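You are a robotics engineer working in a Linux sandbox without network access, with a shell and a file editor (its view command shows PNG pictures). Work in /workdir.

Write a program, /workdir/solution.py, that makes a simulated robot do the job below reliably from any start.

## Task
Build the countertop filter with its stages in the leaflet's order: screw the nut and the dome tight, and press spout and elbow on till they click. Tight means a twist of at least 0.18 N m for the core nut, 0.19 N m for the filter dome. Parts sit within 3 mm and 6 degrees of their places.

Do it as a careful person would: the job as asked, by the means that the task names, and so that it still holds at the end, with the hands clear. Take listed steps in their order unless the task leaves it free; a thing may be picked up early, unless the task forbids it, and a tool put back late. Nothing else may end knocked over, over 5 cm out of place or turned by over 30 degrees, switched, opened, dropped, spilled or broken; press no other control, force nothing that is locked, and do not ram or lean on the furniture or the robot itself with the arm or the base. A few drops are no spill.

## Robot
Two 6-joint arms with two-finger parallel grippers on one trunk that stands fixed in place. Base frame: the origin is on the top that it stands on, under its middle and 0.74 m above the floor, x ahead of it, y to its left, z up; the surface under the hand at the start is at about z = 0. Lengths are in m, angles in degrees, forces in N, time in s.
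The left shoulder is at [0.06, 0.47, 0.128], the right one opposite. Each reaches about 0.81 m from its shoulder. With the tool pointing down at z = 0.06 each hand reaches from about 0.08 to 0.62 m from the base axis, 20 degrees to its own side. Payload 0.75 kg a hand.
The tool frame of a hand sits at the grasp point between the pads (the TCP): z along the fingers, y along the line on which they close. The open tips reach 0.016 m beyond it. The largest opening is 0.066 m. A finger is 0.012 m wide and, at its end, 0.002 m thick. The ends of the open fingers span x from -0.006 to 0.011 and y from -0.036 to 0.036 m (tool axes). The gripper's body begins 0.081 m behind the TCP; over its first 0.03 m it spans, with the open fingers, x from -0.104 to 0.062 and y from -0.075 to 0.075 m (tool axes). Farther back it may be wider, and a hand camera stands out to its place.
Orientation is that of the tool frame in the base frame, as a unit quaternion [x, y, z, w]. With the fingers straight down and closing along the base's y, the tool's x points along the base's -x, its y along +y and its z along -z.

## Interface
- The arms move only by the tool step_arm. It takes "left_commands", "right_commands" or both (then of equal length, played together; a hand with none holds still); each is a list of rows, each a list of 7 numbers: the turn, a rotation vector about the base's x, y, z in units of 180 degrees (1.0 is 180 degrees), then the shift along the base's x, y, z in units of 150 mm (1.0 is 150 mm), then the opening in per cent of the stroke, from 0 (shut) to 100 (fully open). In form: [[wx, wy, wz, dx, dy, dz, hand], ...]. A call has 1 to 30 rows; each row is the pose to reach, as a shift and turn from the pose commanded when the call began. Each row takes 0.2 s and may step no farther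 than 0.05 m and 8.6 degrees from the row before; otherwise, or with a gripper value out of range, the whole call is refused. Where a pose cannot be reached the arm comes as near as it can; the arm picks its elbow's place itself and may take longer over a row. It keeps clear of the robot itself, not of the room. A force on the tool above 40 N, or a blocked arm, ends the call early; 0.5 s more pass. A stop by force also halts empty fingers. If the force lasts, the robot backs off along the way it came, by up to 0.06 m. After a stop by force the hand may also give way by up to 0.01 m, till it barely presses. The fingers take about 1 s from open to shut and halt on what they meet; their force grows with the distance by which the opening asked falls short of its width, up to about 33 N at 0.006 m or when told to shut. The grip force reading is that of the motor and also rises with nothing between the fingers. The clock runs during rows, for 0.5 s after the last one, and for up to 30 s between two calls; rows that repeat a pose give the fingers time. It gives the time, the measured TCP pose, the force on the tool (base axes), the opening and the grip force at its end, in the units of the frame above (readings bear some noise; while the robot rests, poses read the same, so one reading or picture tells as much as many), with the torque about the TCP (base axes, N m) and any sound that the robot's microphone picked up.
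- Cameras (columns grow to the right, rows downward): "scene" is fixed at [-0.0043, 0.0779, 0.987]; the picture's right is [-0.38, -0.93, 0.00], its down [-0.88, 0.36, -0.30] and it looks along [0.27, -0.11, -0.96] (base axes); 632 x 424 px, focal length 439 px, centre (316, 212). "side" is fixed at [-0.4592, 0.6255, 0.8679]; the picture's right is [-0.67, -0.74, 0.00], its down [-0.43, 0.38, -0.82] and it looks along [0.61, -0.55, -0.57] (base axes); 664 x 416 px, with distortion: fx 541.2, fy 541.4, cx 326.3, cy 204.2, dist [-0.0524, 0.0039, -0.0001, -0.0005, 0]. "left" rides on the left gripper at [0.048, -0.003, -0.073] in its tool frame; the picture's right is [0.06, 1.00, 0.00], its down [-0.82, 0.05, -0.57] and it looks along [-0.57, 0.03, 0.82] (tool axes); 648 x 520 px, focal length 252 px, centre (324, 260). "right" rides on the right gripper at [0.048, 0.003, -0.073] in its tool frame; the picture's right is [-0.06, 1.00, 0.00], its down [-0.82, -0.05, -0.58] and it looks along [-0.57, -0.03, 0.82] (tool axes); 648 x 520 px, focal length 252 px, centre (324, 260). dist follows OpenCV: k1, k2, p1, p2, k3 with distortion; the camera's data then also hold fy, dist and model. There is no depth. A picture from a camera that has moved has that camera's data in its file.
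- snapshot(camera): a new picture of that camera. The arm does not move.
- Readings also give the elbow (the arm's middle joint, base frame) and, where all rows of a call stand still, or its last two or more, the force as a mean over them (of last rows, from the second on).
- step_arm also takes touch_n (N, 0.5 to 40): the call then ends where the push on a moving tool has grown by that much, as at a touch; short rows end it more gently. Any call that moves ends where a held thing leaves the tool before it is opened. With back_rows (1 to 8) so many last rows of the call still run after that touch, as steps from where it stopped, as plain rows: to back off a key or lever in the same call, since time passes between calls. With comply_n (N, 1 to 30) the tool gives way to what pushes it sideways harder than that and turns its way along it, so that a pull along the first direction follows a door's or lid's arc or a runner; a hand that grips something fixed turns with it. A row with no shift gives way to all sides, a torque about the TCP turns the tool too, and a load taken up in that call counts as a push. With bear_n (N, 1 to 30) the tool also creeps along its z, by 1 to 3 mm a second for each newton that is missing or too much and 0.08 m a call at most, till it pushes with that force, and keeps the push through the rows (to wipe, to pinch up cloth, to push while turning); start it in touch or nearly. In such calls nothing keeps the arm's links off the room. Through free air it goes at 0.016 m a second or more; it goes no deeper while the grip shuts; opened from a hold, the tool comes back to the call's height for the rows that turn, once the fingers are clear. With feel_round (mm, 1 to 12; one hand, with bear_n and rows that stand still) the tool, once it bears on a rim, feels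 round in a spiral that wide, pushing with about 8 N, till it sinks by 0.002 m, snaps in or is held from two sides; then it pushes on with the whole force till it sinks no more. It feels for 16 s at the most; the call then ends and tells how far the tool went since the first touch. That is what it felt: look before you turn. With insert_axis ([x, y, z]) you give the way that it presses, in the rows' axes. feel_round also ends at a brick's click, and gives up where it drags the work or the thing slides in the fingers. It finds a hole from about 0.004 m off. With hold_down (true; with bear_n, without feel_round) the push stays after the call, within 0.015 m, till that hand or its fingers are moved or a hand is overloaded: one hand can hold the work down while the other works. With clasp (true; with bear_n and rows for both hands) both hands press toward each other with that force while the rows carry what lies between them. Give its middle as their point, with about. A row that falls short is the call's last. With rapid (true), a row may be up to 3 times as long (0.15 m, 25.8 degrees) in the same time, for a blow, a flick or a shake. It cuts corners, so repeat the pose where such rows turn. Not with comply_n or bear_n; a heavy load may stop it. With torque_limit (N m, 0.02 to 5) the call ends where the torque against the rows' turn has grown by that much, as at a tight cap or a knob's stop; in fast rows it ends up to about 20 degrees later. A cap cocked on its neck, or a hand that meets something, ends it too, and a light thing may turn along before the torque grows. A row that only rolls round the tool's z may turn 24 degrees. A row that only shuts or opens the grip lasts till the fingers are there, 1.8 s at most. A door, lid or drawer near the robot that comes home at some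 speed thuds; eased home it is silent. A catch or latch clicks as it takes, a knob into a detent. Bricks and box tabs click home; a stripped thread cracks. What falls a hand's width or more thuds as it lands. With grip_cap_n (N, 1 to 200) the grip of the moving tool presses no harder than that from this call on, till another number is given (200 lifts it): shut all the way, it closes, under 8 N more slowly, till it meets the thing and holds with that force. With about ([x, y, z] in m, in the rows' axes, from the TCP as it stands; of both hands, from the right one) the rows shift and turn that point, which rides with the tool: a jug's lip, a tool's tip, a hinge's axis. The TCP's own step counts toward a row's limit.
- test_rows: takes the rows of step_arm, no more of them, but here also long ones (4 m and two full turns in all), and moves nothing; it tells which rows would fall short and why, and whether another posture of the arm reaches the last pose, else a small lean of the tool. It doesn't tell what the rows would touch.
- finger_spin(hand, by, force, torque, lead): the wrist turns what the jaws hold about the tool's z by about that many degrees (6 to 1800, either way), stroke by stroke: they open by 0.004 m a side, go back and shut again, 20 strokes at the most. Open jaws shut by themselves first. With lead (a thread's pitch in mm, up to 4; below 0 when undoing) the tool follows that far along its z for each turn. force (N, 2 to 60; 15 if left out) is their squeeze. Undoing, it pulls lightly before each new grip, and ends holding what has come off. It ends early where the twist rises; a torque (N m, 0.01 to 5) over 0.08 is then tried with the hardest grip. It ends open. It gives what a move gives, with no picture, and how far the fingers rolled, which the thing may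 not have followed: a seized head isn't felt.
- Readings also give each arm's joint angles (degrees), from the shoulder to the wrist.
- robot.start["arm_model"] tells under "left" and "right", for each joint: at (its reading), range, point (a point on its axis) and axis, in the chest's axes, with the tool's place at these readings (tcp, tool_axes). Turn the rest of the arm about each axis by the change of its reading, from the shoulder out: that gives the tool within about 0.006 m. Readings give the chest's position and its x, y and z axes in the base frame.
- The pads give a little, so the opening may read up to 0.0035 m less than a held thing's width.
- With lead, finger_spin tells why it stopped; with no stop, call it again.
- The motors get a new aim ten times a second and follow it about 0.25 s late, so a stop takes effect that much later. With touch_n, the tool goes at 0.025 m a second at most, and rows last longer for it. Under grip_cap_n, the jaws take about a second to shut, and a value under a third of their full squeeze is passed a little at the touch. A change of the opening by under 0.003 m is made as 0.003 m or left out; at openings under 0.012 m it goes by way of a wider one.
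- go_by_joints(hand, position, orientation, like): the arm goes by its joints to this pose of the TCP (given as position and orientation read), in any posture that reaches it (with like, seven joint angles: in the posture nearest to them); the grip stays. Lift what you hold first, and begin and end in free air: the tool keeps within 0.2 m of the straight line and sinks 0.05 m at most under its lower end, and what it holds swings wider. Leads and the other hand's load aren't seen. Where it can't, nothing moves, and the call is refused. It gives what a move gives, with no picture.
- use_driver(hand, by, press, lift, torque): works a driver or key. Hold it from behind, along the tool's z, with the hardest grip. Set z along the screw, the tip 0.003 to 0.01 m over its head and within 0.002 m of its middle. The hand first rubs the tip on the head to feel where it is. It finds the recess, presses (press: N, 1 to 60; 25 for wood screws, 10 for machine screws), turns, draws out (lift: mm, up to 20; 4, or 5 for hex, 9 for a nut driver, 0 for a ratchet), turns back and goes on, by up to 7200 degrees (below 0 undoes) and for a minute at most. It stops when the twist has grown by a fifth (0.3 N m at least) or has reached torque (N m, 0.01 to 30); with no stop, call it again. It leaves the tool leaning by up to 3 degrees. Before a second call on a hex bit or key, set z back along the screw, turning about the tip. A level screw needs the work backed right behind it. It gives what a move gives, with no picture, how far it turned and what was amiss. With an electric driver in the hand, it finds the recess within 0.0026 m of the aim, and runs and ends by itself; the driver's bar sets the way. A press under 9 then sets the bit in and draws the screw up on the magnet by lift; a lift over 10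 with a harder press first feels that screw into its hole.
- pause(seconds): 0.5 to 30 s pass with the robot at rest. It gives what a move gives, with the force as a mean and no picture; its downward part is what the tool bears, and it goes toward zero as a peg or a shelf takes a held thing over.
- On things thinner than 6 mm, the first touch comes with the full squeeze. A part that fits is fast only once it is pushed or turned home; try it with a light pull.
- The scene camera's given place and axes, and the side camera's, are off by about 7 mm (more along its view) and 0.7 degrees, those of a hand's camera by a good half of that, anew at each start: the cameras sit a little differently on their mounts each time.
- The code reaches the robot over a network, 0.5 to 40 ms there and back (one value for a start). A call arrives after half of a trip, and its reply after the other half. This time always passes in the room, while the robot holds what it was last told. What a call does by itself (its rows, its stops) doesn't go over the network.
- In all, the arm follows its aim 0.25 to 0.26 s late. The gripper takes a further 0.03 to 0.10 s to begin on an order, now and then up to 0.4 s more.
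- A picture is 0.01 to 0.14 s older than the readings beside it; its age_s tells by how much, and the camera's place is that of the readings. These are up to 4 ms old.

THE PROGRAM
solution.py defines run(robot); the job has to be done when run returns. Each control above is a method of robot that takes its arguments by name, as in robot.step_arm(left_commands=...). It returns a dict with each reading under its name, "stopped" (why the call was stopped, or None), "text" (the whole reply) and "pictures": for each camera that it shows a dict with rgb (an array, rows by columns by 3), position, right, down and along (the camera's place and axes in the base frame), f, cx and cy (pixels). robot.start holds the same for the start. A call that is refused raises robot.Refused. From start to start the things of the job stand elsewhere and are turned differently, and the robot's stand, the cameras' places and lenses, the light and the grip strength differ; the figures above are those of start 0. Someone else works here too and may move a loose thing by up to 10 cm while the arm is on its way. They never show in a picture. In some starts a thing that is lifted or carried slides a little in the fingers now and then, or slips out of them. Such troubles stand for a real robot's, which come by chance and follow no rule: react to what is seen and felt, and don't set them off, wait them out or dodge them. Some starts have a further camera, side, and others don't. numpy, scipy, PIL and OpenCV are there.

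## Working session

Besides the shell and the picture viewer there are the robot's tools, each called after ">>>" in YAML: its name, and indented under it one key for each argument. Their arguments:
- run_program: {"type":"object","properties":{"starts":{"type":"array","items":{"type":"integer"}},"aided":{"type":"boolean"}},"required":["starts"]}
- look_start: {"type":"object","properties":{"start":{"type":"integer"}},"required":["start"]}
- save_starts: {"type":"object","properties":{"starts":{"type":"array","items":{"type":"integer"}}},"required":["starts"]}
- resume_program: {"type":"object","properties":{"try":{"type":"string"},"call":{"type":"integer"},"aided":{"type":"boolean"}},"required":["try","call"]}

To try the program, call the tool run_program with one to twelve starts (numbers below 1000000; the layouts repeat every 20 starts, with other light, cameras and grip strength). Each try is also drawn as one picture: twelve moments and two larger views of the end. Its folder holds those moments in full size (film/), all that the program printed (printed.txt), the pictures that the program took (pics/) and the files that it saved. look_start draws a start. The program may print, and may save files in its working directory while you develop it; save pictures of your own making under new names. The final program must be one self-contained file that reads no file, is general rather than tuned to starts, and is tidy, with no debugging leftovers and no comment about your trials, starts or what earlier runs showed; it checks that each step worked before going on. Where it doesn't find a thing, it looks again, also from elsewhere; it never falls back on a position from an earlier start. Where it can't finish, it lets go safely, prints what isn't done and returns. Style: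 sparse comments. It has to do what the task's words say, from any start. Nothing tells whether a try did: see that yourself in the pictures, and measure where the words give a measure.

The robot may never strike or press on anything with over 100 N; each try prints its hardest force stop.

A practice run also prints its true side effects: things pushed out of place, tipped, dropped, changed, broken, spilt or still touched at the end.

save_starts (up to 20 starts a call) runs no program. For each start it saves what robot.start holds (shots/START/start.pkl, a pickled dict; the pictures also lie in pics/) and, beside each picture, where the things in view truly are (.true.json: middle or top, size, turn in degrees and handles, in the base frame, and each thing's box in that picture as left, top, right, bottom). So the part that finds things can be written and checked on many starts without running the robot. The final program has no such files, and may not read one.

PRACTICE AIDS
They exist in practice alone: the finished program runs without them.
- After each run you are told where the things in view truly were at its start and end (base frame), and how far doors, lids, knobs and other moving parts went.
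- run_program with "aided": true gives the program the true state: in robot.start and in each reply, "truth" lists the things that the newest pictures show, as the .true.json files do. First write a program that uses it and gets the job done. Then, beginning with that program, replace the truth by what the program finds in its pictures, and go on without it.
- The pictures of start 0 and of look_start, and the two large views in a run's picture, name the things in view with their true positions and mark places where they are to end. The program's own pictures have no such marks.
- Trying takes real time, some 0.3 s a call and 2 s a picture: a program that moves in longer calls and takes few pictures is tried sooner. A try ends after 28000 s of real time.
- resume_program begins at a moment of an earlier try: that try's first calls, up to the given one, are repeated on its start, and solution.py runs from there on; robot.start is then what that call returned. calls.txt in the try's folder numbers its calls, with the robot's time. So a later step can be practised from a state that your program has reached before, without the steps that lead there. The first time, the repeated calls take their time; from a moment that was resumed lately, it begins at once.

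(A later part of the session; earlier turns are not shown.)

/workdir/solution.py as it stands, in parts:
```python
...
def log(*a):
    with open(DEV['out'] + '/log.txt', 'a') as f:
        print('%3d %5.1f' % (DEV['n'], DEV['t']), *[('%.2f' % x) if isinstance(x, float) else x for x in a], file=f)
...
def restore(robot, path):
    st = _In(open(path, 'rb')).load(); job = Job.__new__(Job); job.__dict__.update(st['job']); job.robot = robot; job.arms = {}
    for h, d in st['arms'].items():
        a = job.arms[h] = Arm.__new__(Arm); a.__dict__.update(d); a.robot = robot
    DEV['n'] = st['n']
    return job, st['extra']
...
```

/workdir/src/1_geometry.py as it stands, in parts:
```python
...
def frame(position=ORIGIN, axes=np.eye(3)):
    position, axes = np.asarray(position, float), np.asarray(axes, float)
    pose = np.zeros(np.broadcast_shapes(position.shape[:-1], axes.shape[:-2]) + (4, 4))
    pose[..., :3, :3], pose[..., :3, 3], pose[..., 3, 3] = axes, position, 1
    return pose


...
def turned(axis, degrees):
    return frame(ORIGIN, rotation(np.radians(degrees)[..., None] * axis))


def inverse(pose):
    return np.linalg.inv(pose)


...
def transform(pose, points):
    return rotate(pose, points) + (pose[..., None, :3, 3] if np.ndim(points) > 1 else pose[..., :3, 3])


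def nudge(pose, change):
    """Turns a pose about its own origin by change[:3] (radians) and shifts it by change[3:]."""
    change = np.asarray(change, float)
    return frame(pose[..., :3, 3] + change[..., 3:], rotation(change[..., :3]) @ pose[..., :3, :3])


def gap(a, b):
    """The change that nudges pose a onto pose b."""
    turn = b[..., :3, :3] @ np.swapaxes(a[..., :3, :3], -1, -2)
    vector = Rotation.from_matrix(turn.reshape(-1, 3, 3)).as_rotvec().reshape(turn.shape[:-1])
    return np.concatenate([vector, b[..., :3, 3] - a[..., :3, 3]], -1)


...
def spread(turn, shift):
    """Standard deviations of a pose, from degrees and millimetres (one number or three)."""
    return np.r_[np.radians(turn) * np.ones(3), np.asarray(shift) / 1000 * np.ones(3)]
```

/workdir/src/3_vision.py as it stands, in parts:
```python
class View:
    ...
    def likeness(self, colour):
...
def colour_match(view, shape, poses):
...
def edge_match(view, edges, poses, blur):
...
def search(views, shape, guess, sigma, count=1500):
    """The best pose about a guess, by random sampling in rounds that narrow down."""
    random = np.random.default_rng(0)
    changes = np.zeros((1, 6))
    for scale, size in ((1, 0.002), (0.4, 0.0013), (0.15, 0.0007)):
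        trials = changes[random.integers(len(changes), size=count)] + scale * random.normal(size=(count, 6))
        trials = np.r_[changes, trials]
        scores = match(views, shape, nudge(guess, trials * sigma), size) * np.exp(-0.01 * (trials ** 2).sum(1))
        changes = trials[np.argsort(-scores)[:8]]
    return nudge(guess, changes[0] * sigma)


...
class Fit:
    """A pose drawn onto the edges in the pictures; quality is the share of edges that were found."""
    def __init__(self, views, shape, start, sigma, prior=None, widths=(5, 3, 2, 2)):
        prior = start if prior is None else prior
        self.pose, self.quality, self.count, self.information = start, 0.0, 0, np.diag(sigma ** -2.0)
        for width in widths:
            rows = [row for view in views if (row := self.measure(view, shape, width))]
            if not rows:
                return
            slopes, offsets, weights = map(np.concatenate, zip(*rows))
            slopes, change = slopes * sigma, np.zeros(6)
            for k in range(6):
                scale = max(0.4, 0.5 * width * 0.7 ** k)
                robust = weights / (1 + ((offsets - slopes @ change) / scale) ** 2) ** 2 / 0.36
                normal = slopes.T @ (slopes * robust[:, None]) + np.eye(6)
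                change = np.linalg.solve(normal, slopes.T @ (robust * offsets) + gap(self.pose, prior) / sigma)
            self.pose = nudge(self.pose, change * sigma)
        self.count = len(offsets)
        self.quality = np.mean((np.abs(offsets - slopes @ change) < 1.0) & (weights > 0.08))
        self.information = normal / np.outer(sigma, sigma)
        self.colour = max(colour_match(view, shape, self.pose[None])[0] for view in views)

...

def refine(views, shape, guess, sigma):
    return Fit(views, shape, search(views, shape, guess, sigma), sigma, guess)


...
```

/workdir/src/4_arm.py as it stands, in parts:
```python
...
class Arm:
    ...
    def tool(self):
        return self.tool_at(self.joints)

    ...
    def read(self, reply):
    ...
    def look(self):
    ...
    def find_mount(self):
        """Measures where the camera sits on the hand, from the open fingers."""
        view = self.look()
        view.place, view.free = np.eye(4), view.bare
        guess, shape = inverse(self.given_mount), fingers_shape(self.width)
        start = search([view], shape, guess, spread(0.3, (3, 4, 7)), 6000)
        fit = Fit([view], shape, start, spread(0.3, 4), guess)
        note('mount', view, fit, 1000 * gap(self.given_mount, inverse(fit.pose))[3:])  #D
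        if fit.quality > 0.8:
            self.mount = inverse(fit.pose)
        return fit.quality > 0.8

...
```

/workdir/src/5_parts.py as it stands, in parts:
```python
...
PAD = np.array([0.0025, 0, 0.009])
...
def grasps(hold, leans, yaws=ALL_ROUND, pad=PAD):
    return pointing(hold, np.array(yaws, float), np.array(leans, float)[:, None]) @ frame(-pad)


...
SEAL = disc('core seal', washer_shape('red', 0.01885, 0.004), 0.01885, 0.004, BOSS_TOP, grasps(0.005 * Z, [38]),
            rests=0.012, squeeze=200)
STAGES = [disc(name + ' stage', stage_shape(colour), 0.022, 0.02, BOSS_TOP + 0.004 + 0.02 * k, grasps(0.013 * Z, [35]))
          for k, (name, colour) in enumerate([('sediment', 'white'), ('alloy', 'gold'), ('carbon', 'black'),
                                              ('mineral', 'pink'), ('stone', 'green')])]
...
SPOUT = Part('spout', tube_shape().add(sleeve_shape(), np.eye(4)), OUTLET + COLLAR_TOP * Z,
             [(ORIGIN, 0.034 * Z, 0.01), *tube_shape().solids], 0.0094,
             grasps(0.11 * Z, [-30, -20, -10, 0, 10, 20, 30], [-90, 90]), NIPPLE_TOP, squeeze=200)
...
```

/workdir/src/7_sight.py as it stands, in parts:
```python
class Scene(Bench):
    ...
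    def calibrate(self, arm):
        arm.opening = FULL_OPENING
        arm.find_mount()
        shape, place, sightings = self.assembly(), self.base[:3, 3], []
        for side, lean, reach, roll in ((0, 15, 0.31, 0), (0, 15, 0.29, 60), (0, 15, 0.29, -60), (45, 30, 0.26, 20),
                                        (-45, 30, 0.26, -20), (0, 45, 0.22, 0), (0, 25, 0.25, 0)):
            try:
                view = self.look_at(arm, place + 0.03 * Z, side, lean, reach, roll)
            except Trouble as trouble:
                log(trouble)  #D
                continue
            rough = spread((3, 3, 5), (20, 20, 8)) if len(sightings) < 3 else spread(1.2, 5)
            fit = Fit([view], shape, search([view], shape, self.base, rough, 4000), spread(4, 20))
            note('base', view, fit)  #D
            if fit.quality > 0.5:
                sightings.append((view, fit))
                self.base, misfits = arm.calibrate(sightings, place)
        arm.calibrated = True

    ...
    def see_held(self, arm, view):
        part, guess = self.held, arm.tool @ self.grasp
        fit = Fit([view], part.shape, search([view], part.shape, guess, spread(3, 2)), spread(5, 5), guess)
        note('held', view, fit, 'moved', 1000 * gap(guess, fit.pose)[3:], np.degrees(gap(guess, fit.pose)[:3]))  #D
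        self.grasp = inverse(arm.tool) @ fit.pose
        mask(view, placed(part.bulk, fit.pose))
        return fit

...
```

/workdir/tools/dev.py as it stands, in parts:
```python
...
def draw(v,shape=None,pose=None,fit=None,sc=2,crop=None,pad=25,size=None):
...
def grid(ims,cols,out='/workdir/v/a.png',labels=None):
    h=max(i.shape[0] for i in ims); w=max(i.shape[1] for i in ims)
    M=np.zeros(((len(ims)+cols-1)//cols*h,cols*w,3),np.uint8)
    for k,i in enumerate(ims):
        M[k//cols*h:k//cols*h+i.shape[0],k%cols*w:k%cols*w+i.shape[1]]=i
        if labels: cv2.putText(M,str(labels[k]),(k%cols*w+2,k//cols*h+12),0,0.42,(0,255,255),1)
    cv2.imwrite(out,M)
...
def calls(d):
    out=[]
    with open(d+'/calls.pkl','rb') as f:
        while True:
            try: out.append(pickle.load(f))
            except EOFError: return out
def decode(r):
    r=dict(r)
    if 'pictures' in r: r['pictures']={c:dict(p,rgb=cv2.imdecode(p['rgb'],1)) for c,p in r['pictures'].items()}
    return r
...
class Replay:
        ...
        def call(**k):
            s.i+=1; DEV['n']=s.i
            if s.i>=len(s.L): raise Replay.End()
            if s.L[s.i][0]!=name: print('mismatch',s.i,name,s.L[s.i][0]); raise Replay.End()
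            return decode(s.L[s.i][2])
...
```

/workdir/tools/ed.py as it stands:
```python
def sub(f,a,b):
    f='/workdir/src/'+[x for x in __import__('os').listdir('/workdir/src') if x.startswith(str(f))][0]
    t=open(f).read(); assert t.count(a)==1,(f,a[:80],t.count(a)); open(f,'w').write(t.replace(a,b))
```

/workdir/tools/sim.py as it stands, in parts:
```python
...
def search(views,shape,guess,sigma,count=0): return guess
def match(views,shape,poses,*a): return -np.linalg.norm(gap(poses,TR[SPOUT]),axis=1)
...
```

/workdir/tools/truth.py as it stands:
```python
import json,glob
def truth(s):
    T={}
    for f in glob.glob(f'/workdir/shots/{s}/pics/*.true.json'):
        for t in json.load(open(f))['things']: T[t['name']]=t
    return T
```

```bash
cd /workdir; sed -n '/core seal above/,$p' runs/021_start0/log.txt | cut -c1-170 | grep -v settle; echo; sed -n '/gripped/,$p' runs/021_start3/log.txt | cut -c1-190
```

```text
 33  66.0 ===== core seal above
 35  67.7 held q 0.94 n 63 c 0.43 [245.43 -55.38 154.74] tilt [0.28 0.42] yaw -120.8 moved [-0.    0.02  0.01] [-0.02  0.    0.  ]
 35  67.7 base q 0.84 n 123 c 0.43 [245.3  -54.9   -0.18] tilt [-0.05 -0.23] yaw 132.1 moved [-0.06 -0.36  0.02]
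 35  67.7    misplaced [  0.5  154.92   0.51]
 35  67.7    lower 20.92 push 1.0 [-0.21  0.36] [ 0.42 -0.28  0.24] [-0.2 -1.6  4.1] 36.50
 36  69.5    lower 14.54 push -0.2 [-1.81 -1.37] [ 0.12  0.35 -0.36] [-0.5  5.8  2. ] 36.50
 37  70.9    lower 11.63 push 1.5 [0.29 0.8 ] [0.47 0.25 0.03] [ 2.2 -4.2  7.7] 36.50
 38  72.2    lower 11.52 push 3.0 [0.29 0.89] [0.45 0.3  0.17] [-2.7  3.8  8.8] 36.50
 39  73.3    lower 11.42 push 7.7 [0.32 1.  ] [0.13 0.16 0.18] [-3.2  7.3 10.3] 36.50
 40  74.3    lower 10.31 push 10.2 [0.31 1.19] [-0.05  0.11  0.26] [ 0.7 -4.5 16.8] 36.50
 41  75.7    lower 8.11 push 11.9 [0.3  1.47] [0.36 0.05 0.17] [-0.7 -3.  18.5] 36.50
 42  75.7 held q 0.87 n 62 c 0.45 [245.18 -56.31 142.25] tilt [0.26 0.05] yaw -120.7 moved [-0.11  0.03  0.06] [ 0.27  0.27 -0.  ]
 42  75.7 base q 0.79 n 139 c 0.40 [245.13 -54.67  -0.12] tilt [-0.09 -0.18] yaw 132.1 moved [-0.18  0.23  0.05]
 42  75.7    misplaced [  1.64 142.37   0.26]
 42  75.7    lower 8.38 push 11.9 [-0.13  1.62] [ 0.05 -0.26  0.12] [-0.7 -3.  18.5] 36.50
 43  77.6    lower 2.22 push 11.7 [-0.48  1.32] [0.08 0.03 0.18] [ 1.1 -6.4 17.1] 36.50
 44  78.8    lower 0.31 push 12.2 [-0.62  0.73] [0.01 0.16 0.15] [ 0.1 -5.2 17.1] 36.50
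 45  78.8 held q 0.84 n 62 c 0.38 [246.09 -55.66 134.22] tilt [-0.06  0.11] yaw -120.7 moved [ 0.14  0.07 -0.03] [-0.01  0.05 -0.  ]
 45  78.8 base q 0.83 n 145 c 0.44 [245.2  -55.04  -0.37] tilt [-0.08 -0.17] yaw 132.1 moved [ 0.08 -0.37 -0.25]
 45  78.8    misplaced [  1.08 134.6    0.12]
 45  78.8 ===== core seal on
 45  78.8    lower 96.59 push 12.2 [-0.88  0.58] [0.11 0.06 0.17] [ 0.1 -5.2 17.1] 36.50
 46  80.6    lower 81.56 push 12.1 [-0.42  0.25] [0.06 0.37 0.07] [ 2.3 -5.5 17.6] 36.50
 47  82.0    lower 66.68 push 12.2 [-0.02  0.2 ] [-0.05  0.34  0.1 ] [ 1.1 -3.5 18.4] 36.50
 48  83.3    lower 51.59 push 12.2 [0.74 0.42] [-0.1   0.48  0.54] [ 1.9 -3.9 17.6] 36.50
 49  84.7    lower 36.29 push 12.0 [0.66 0.65] [-0.22  0.44  0.58] [-0.3 -3.8 17.9] 36.50
 50  86.0    lower 23.80 push 13.3 [0.7  0.46] [0.01 0.39 0.7 ] [ 0.5 -5.1 17.4] 36.50
 51  87.4    lower 9.80 push 13.8 [0.47 0.46] [0.21 0.27 0.87] [ 0.3 -5.9 19. ] 36.50
 52  88.7    lower 3.92 push 15.9 [0.58 0.36] [0.21 0.67 0.59] [ 0.3 -3.7 21.5] 36.50
 53  89.9    lower 3.81 push 17.9 [0.61 0.37] [0.28 0.76 0.48] [-1.3  7.3 20. ] 36.50
 54  89.9 held q 0.84 n 62 c 0.38 [244.42 -55.47  41.53] tilt [-0.42  0.  ] yaw -121.1 moved [-0.35  0.26  0.16] [0.22 0.16 0.  ]
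 54  89.9 base q 0.83 n 131 c 0.47 [244.48 -55.83  -0.29] tilt [-0.13 -0.23] yaw 132.0 moved [-0.72 -0.79  0.08]
 54  89.9    misplaced [ 0.37 41.82  0.42]
 55  89.9    TRUE filter base [0.24, -0.061, 0.082] yaw 132.00 tilt 0 [0.0, 0.164]
 55  89.9    TRUE core seal [0.24, -0.06, 0.044] yaw -34.00 tilt 1 [0.042, 0.046]
 64 101.0    lower 16.92 push -0.4 [ 0.61 -0.55] [0.17 0.3  0.27] [-0.4 -0.3 -4.8] 21.80
 65 102.3    lower 10.67 push 0.4 [-0.97  0.54] [ 0.19  0.34 -0.1 ] [-1.8  6.7  0.9] 21.80
 66 103.7    lower 8.84 push 3.3 [-0.94  0.51] [0.44 0.49 0.11] [-1.9  1.1  8.2] 21.80
 67 104.8    lower 8.75 push 8.0 [-0.99  0.6 ] [0.37 0.29 0.12] [-1.9  5.2  8.8] 21.80
 68 106.0    lower 8.27 push 12.5 [-1.06  0.7 ] [0.15 0.12 0.16] [-1.9  4.5 12.7] 21.80
 69 107.1    lower 6.96 push 16.6 [-1.21  0.69] [0.28 0.06 0.11] [ 4.1 -6.6 16.8] 21.80
 70 108.5    lower 4.52 push 18.9 [-0.63  0.69] [0.09 0.38 0.27] [ 0.1 -2.9 22.7] 21.80
 71 109.6    lower 4.51 push 23.6 [-0.54  0.68] [0.4  0.48 0.23] [ 1.8 -1.7 24.2] 21.80
 72 110.5    lower 4.52 push 26.8 [-0.57  0.67] [0.33 0.39 0.33] [ 0.8  1.  27.7] 21.80
 77 117.0 base q 0.89 n 206 c 0.52 [244.96 -55.26   0.01] tilt [-0.18 -0.16] yaw 132.1 moved [0.48 0.56 0.3 ]
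 77 117.0 seated q 0.74 n 73 c 0.51 [244.85 -55.07  37.69] tilt [ 0.41 -0.46] yaw 132.1 off [-0.11  0.2  -0.32] [0.46 0.41 0.  ]
 78 117.0    TRUE filter base [0.24, -0.061, 0.082] yaw 132.00 tilt 0 [0.0, 0.164]
 78 117.0    TRUE core seal [0.24, -0.06, 0.04] yaw -34.00 tilt 0 [0.038, 0.042]
 78 117.0 ===== sediment stage
 78 117.0 travel left [308.89 167.96 193.24] lift 0.03 1 margin 8.2 [ 31.81 150.06]
 80 120.7 spot sediment stage q 0.90 n 90 c 0.82 [346.66 128.04   5.32] tilt [-0.13  0.13] yaw 0.0
 80 120.7 spot carbon stage q 0.59 n 90 c 0.46 [419.5  188.26   3.12] tilt [0.16 0.03] yaw -0.0
 80 120.7 spot carbon stage q 0.44 n 90 c 0.28 [433.46 185.77   3.11] tilt [-0.04  0.01] yaw -0.0
 80 120.7 spot carbon stage q 0.61 n 90 c 0.47 [420.55 187.3    2.39] tilt [0.02 0.01] yaw -0.0
 80 120.7 spot mineral stage q 0.97 n 87 c 0.59 [257.61 133.29   5.51] tilt [0.07 0.38] yaw -0.0
 80 120.7 spot stone stage q 0.83 n 72 c 0.49 [354.72 256.75   4.96] tilt [-0.09 -0.19] yaw -0.0
 80 120.7 plan sediment stage (np.int64(0), np.int64(7)) 2.37
 80 120.7 travel left [345.6  125.11  51.01] lift 0.00 0 margin 4.0 [157.98  13.6 ]
 82 126.6 sediment stage q 0.24 n 90 c 0.12 [343.09 130.02  13.57] tilt [-0.39 -0.59] yaw -0.0 moved [-3.57  1.98  8.25]
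 82 126.6 cpu 18.68

 26  47.9 gripped 35.40 28.10
 27  49.3 travel left [241.79  66.15 191.93] lift 0.00 0 margin 0.8 [31.6 15. ]
 29  52.1 held q 0.33 n 64 c 0.42 [238.4   59.83 172.59] tilt [-7.03 -4.05] yaw -20.4 moved [-2.04 -3.02  1.7 ] [ 3.15 -7.17 -0.14]
 29  52.1 base q 0.90 n 132 c 0.43 [219.65  60.74  -0.29] tilt [ 0.11 -0.2 ] yaw -36.8 moved [-0.35  0.74 -0.29]
 29  52.1    misplaced [ 18.77 172.87   8.14]
 31  54.9    settle 2 [ 0.35 -0.18 -0.34] [ 0.24 -0.06 -0.25]
 32  54.9 held q 0.34 n 62 c 0.44 [220.18  60.51 170.94] tilt [-1.75  1.37] yaw -20.0 moved [ 0.9  -0.03  0.84] [-1.15 -1.79  0.01]
 32  54.9 base q 0.81 n 93 c 0.31 [219.54  61.03  -0.48] tilt [ 0.16 -0.4 ] yaw -37.1 moved [-0.12  0.29 -0.19]
 32  54.9    misplaced [  0.82 171.42   2.23]
 35  58.2    settle 3 [-0.62  0.28 -1.9 ] [-0.19 -0.19  0.11]
 36  58.2 held q 0.40 n 62 c 0.25 [216.41  57.52 171.81] tilt [-3.23 -0.69] yaw -20.4 moved [-3.61 -2.95  0.41] [ 0.45 -3.33 -0.02]
 36  58.2 base q 0.72 n 90 c 0.27 [219.6   60.99  -0.46] tilt [ 0.2  -0.38] yaw -37.1 moved [ 0.06 -0.04  0.02]
 36  58.2    misplaced [  4.71 172.27   3.3 ]
 42  64.3    settle 5 [ 0.2  -0.55 -0.03] [-0.25 -0.44  0.02]
 43  64.3 held q 0.38 n 63 c 0.25 [219.71  63.34 169.99] tilt [-0.71  0.66] yaw -20.4 moved [0.42 1.94 0.38] [-0.98 -1.07 -0.  ]
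 43  64.3 base q 0.78 n 74 c 0.31 [219.84  61.45  -0.45] tilt [ 0.17 -0.32] yaw -37.0 moved [0.24 0.46 0.01]
 43  64.3    misplaced [  1.9  170.44   0.97]
 47  68.8    settle 4 [0.69 0.07 0.17] [ 0.21  0.03 -0.32]
 48  68.8 held q 0.38 n 61 c 0.43 [225.27  62.34 171.65] tilt [ 3.07 -2.03] yaw -20.1 moved [6.35 1.26 2.48] [ 2.18  3.16 -0.01]
 48  68.8 base q 0.67 n 69 c 0.32 [219.98  61.33  -0.27] tilt [ 0.12 -0.19] yaw -37.1 moved [ 0.15 -0.11  0.19]
 48  68.8    misplaced [  5.38 171.92   3.68]
 48  68.8 ===== core seal above
 50  72.0       >> step_arm ['heard: thud', 'stopped in row 3 (left hand): the held thing left the tool; the commanded pose is now the measured one']
 50  72.0 cpu 15.89
```

```bash
cd /workdir; sed -n '/plan core seal/,/gripped/p' runs/021_start3/log.txt | cut -c1-190; cat > tools/pics.py <<'E'
# usage: pics.py run_dir call[,call...] [x0,y0,x1,y1] [scale] [cols]
exec(open('/workdir/tools/dev.py').read())
d='/workdir/runs/'+sys.argv[1]; L=calls(d); off=int(os.environ.get('OFF',0))
box=[int(a) for a in sys.argv[3].split(',')] if len(sys.argv)>3 and sys.argv[3]!='-' else None
sc=float(sys.argv[4]) if len(sys.argv)>4 else 1; ims=[]; ids=sys.argv[2].split(',')
for i in ids:
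    im=list(decode(L[int(i)-off][2])['pictures'].values())[0]['rgb'][...,::-1]
    if box: im=im[box[1]:box[3],box[0]:box[2]]
    ims.append(cv2.resize(im,None,fx=sc,fy=sc,interpolation=cv2.INTER_CUBIC if sc>1 else cv2.INTER_AREA))
grid(ims,int(sys.argv[5]) if len(sys.argv)>5 else min(len(ims),3),labels=ids)
E
grep -n "core seal q" runs/021_start3/log.txt | cut -c1-30; python3 tools/pics.py 021_start3 19,29,32,48 220,160,440,340 2 2
```

```text
 20  36.9 plan core seal (np.int64(0), np.int64(21)) 5.62
 20  36.9 travel left [247.49 309.94  47.88] lift 0.00 0 margin 4.0 [144.71  18.77]
 22  42.9 core seal q 0.93 n 70 c 0.35 [244.8  308.64  11.8 ] tilt [0.16 0.09] yaw -0.0 moved [ 0.41  0.48 -0.45]
 23  44.1    settle 1 [-0.81 -0.04 -0.11] [-0.   -0.12  0.13]
 23  44.1    lower 14.11 push 0.2 [-0.81 -0.04] [-0.   -0.12  0.13] [ 1.6 -1.   3.9] 60.00
 24  45.5    lower 7.67 push 1.6 [-0.64  0.12] [ 0.05 -0.09 -0.07] [ 1.4 -1.1  3.7] 60.00
 25  46.8    lower 0.61 push -0.1 [ 0.63 -0.61] [ 0.06 -0.06 -0.03] [ 1.1 -1.1  3.1] 60.00
 25  46.8    settle 0 [ 0.63 -0.61 -0.61] [ 0.06 -0.06 -0.03]
 26  47.9 gripped 35.40 28.10
42: 20  36.9 spot core seal q 
45: 22  42.9 core seal q 0.93 Traceback (most recent call last):
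  File "/workdir/tools/pics.py", line 7, in <module>
    im=list(decode(L[int(i)-off][2])['pictures'].values())[0]['rgb'][...,::-1]
       ~~~~~~~~~~~~~~~~~~~~~~~~~~~~~~~~~~~~~~~~~~~~~~~~~~~^^^
IndexError: list index out of range
```

```bash
cd /workdir; python3 tools/pics.py 021_start3 22,29,32,48 200,140,450,340 2.4 2
```

```text
(no output)
```

View /workdir/v/a.png

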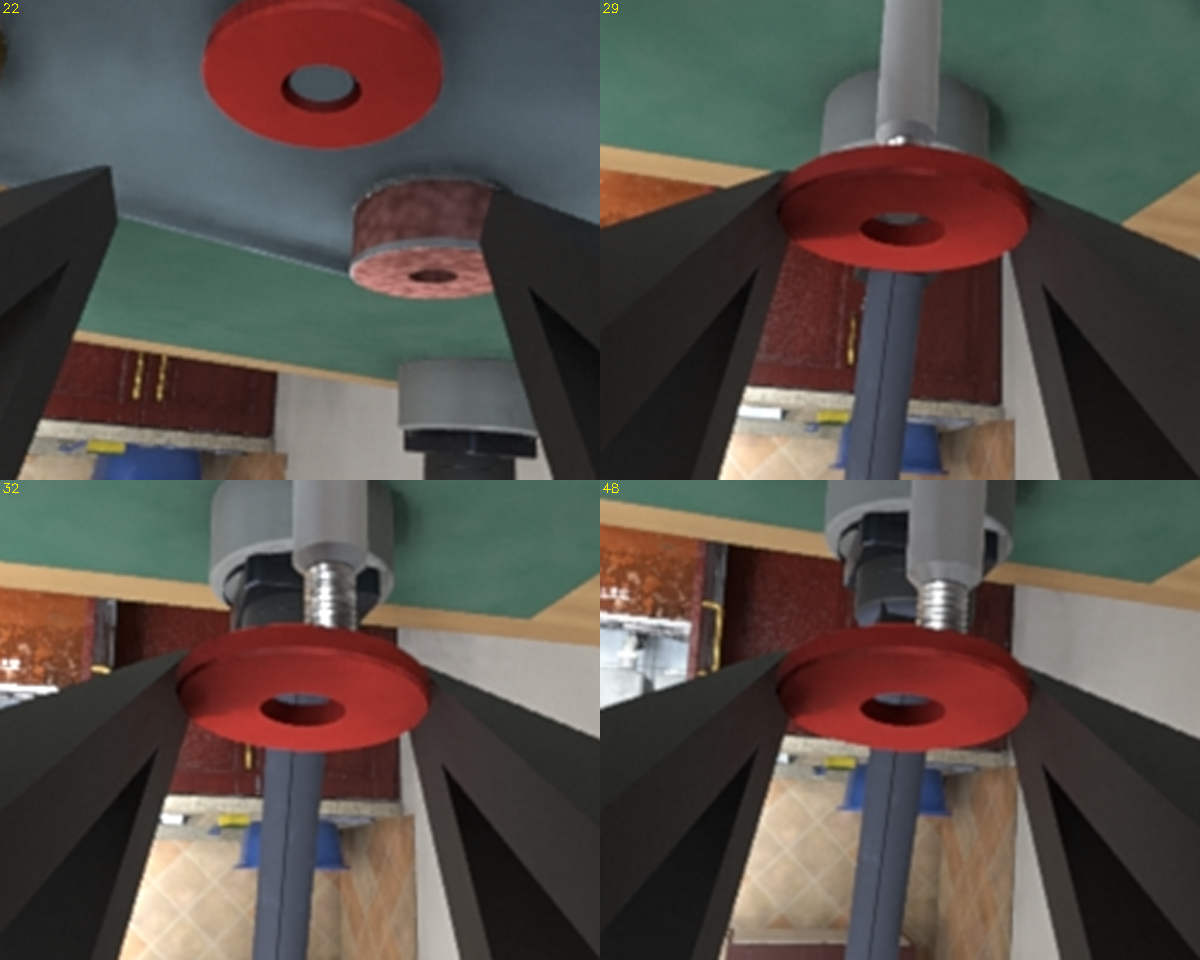

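```bash
cd /workdir; cat > /tmp/a.py <<'E'
exec(open('/workdir/tools/dev.py').read())
def viewat(d,ck,i,side,off=0):
    L=calls(d); job,_=restore(None,ck); a=job.arms[side]
    j=i-off-1
    while side+'_opening' not in L[j][2]: j-=1
    a.read(L[j][2])
    class R:
        def snapshot(s,camera): return decode(L[i-off][2])
    a.robot=R(); return job,a,a.look()
ims=[]
for d,ck,i in (('runs/021_start3','ck_048_core_seal_above.pkl',29),('runs/021_start3','ck_048_core_seal_above.pkl',48),('runs/021_start0','ck_033_core_seal_above.pkl',35)):
    job,a,v=viewat(d,d+'/'+ck,i,'left')
    g0=inverse(SEAL.grasps[0,0]); best=None
    for t in range(-40,41,5):
        guess=a.tool@frame(PAD)@turned(Y,t)@frame(-PAD)@g0
        f=Fit([v],SEAL.shape,search([v],SEAL.shape,guess,spread(3,2.5)),spread(5,5),guess)
        if best is None or f.quality>best.quality: best=f
    g=inverse(a.tool)@best.pose
    print(i,'q',best.quality,'centre in tool',1000*transform(g,0.002*Z),'nominal',1000*transform(g0,0.002*Z),'turn',np.degrees(gap(g0,g)[:3]),a.width)
    ims.append(draw(v,fit=best,crop=(240,160,410,300),sc=2.5))
grid(ims,3)
E
python3 /tmp/a.py; sed -n '/^def viewat/,/a.robot=R/p' /tmp/a.py >> tools/dev.py
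```

```text
29 q 0.9655172413793104 centre in tool [ 3.62  0.09 11.8 ] nominal [ 4.35  0.   11.36] turn [ 0.01 -1.13 -0.01] 0.0354
48 q 0.9830508474576272 centre in tool [ 4.63  0.01 10.07] nominal [ 4.35  0.   11.36] turn [-0.07 -0.02  0.06] 0.0354
35 q 0.9166666666666666 centre in tool [ 4.37 -0.06 13.39] nominal [ 4.35  0.   11.36] turn [-0.38 -0.43  0.22] 0.0365
```

```bash
cd /workdir; cat > /tmp/a.py <<'E'
exec(open('/workdir/tools/dev.py').read())
d='runs/021_start3'
job,a,v=viewat(d,d+'/ck_048_core_seal_above.pkl',29,'left')
g0=inverse(SEAL.grasps[0,0]); guess=a.tool@g0
f0=Fit([v],SEAL.shape,guess,spread(5,5),guess); s=search([v],SEAL.shape,guess,spread(3,2)); f1=Fit([v],SEAL.shape,s,spread(5,5),guess)
for n,p in (('guess',guess),('fit0',f0.pose),('search',s),('fit1',f1.pose)):
    print(n,1000*gap(guess,p)[3:],np.degrees(gap(guess,p)[:3]),[round(match([v],SEAL.shape,p[None],z)[0],3) for z in (0.002,0.0013,0.0007)],colour_match(v,SEAL.shape,p[None]),edge_match(v,SEAL.shape.edges,p[None],2.0))
print(f0.quality,f1.quality)
im=v.image; print([np.round(np.log((im[y,x]+10)/(im[y,x,1]+10)),2) for x,y in ((325,215),(300,230),(325,248),(300,270))],im[215,325],im[248,325],im[270,300])
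grid([draw(v,fit=f0,crop=(240,160,410,300),sc=2.5),draw(v,fit=f1,crop=(240,160,410,300),sc=2.5),cv2.resize(np.dstack([v.likeness('red')[160:300,240:410]*255]*3).astype(np.uint8),None,fx=2.5,fy=2.5)],3)
E
python3 /tmp/a.py
```

```text
guess [0. 0. 0.] [0. 0. 0.] [np.float64(0.222), np.float64(0.27), np.float64(0.286)] [0.35] [0.81]
fit0 [-0.04 -0.04  0.48] [-0.09  0.64  0.01] [np.float64(0.215), np.float64(0.27), np.float64(0.292)] [0.36] [0.82]
search [-2.51 -0.33 -0.7 ] [ 0.37  2.69 -0.89] [np.float64(0.235), np.float64(0.284), np.float64(0.303)] [0.36] [0.85]
fit1 [-0.04 -0.03  0.48] [-0.1   0.63  0.01] [np.float64(0.215), np.float64(0.27), np.float64(0.292)] [0.36] [0.82]
0.9655172413793104 0.9655172413793104
[array([ 0.98,  0.  , -0.09], dtype=float32), array([ 0.99,  0.  , -0.11], dtype=float32), array([ 1.09,  0.  , -0.09], dtype=float32), array([ 0.49,  0.  , -0.05], dtype=float32)] [85.21 25.7  22.47] [169.93  50.65  45.61] [87.13 49.22 46.56]
```

View /workdir/v/a.png

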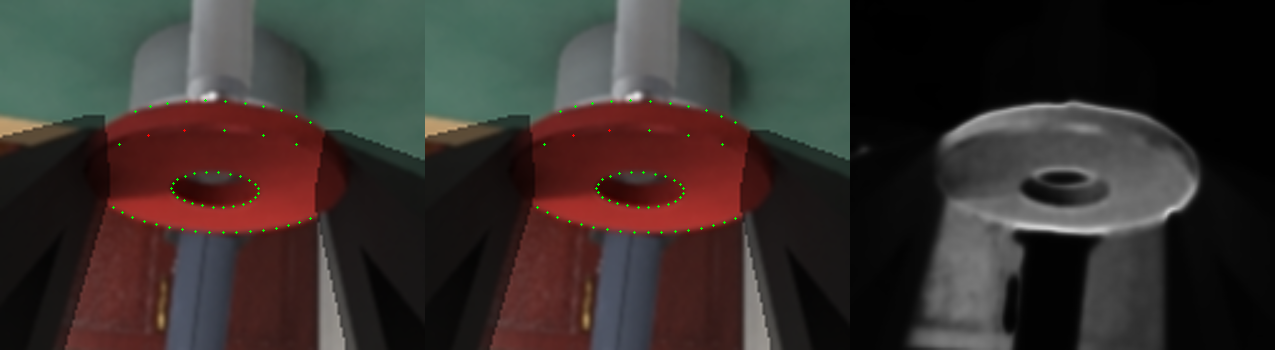

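```bash
cd /workdir; python3 - <<'E'
exec(open('/workdir/tools/ed.py').read())
sub(3,'''    """The best pose about a guess, by random sampling in rounds that narrow down."""
    random = np.random.default_rng(0)
    changes = np.zeros((1, 6))
''','''    """Likely poses about a guess, by random sampling in rounds that narrow down."""
    random = np.random.default_rng(0)
    changes, likely = np.zeros((1, 6)), []
''')
sub(3,'''    return nudge(guess, changes[0] * sigma)
''','''        likely = [*changes[:1 if likely else 3], *likely]
    return nudge(guess, np.array(likely) * sigma)
''')
sub(3,'''def refine(views, shape, guess, sigma):
    return Fit(views, shape, search(views, shape, guess, sigma), sigma, guess)
''','''def refine(views, shape, guess, sigma, count=1500, slack=1):
    starts = [*search(views, shape, guess, sigma, count), guess]
    return max((Fit(views, shape, start, slack * sigma, guess) for start in starts), key=lambda fit: fit.quality)
''')
sub(4,'''        start = search([view], shape, guess, spread(0.3, (3, 4, 7)), 6000)
        fit = Fit([view], shape, start, spread(0.3, 4), guess)
''','''        fit = refine([view], shape, guess, spread(0.3, (3, 4, 7)), 6000)
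''')
sub(7,"fit = Fit([view], shape, search([view], shape, self.base, rough, 4000), spread(4, 20))","fit = refine([view], shape, self.base, rough, 4000, 3)")
sub(7,"""        fit = Fit([view], part.shape, search([view], part.shape, guess, spread(3, 2)), spread(5, 5), guess)
""","""        masked, view.free = view.free, view.free if part is SPOUT else view.bare
        fit = refine([view], part.shape, guess, spread(3, 2), slack=2)
""")
sub(7,"""        self.grasp = inverse(arm.tool) @ fit.pose
""","""        self.grasp, view.free = inverse(arm.tool) @ fit.pose, masked
""")
sub(3,"self.pose, self.quality, self.count, self.information = start, 0.0, 0, np.diag(sigma ** -2.0)","self.pose, self.quality, self.colour, self.count = start, 0.0, 0.0, 0")
E
cat > /tmp/a.py <<'E'
exec(open('/workdir/tools/dev.py').read())
ims=[]
for d,ck,i in (('runs/021_start3','ck_048_core_seal_above.pkl',20),('runs/021_start0','ck_078_sediment_stage.pkl',80)):
    job,a,v=viewat(d,d+'/'+ck,i,'left')
    for p in (STAGES[2],STAGES[0],STAGES[1]):
        f=refine([v],p.shape,job.places[p],spread((0.5,0.5,0.01),(3,3,2))); print(p.name,f.quality,f.colour)
        ims.append(draw(v,fit=f,crop='auto',pad=12,size=330))
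grid(ims,3)
E
python3 /tmp/a.py
```

```text
carbon stage 0.6455696202531646 0.7612953186035156
sediment stage 0.9775280898876404 0.7660724776131767
alloy stage 0.8780487804878049 0.6452645388516512
carbon stage 0.6444444444444445 0.4671323299407959
sediment stage 0.9111111111111111 0.8182307652064732
alloy stage 0.0 0.0
```

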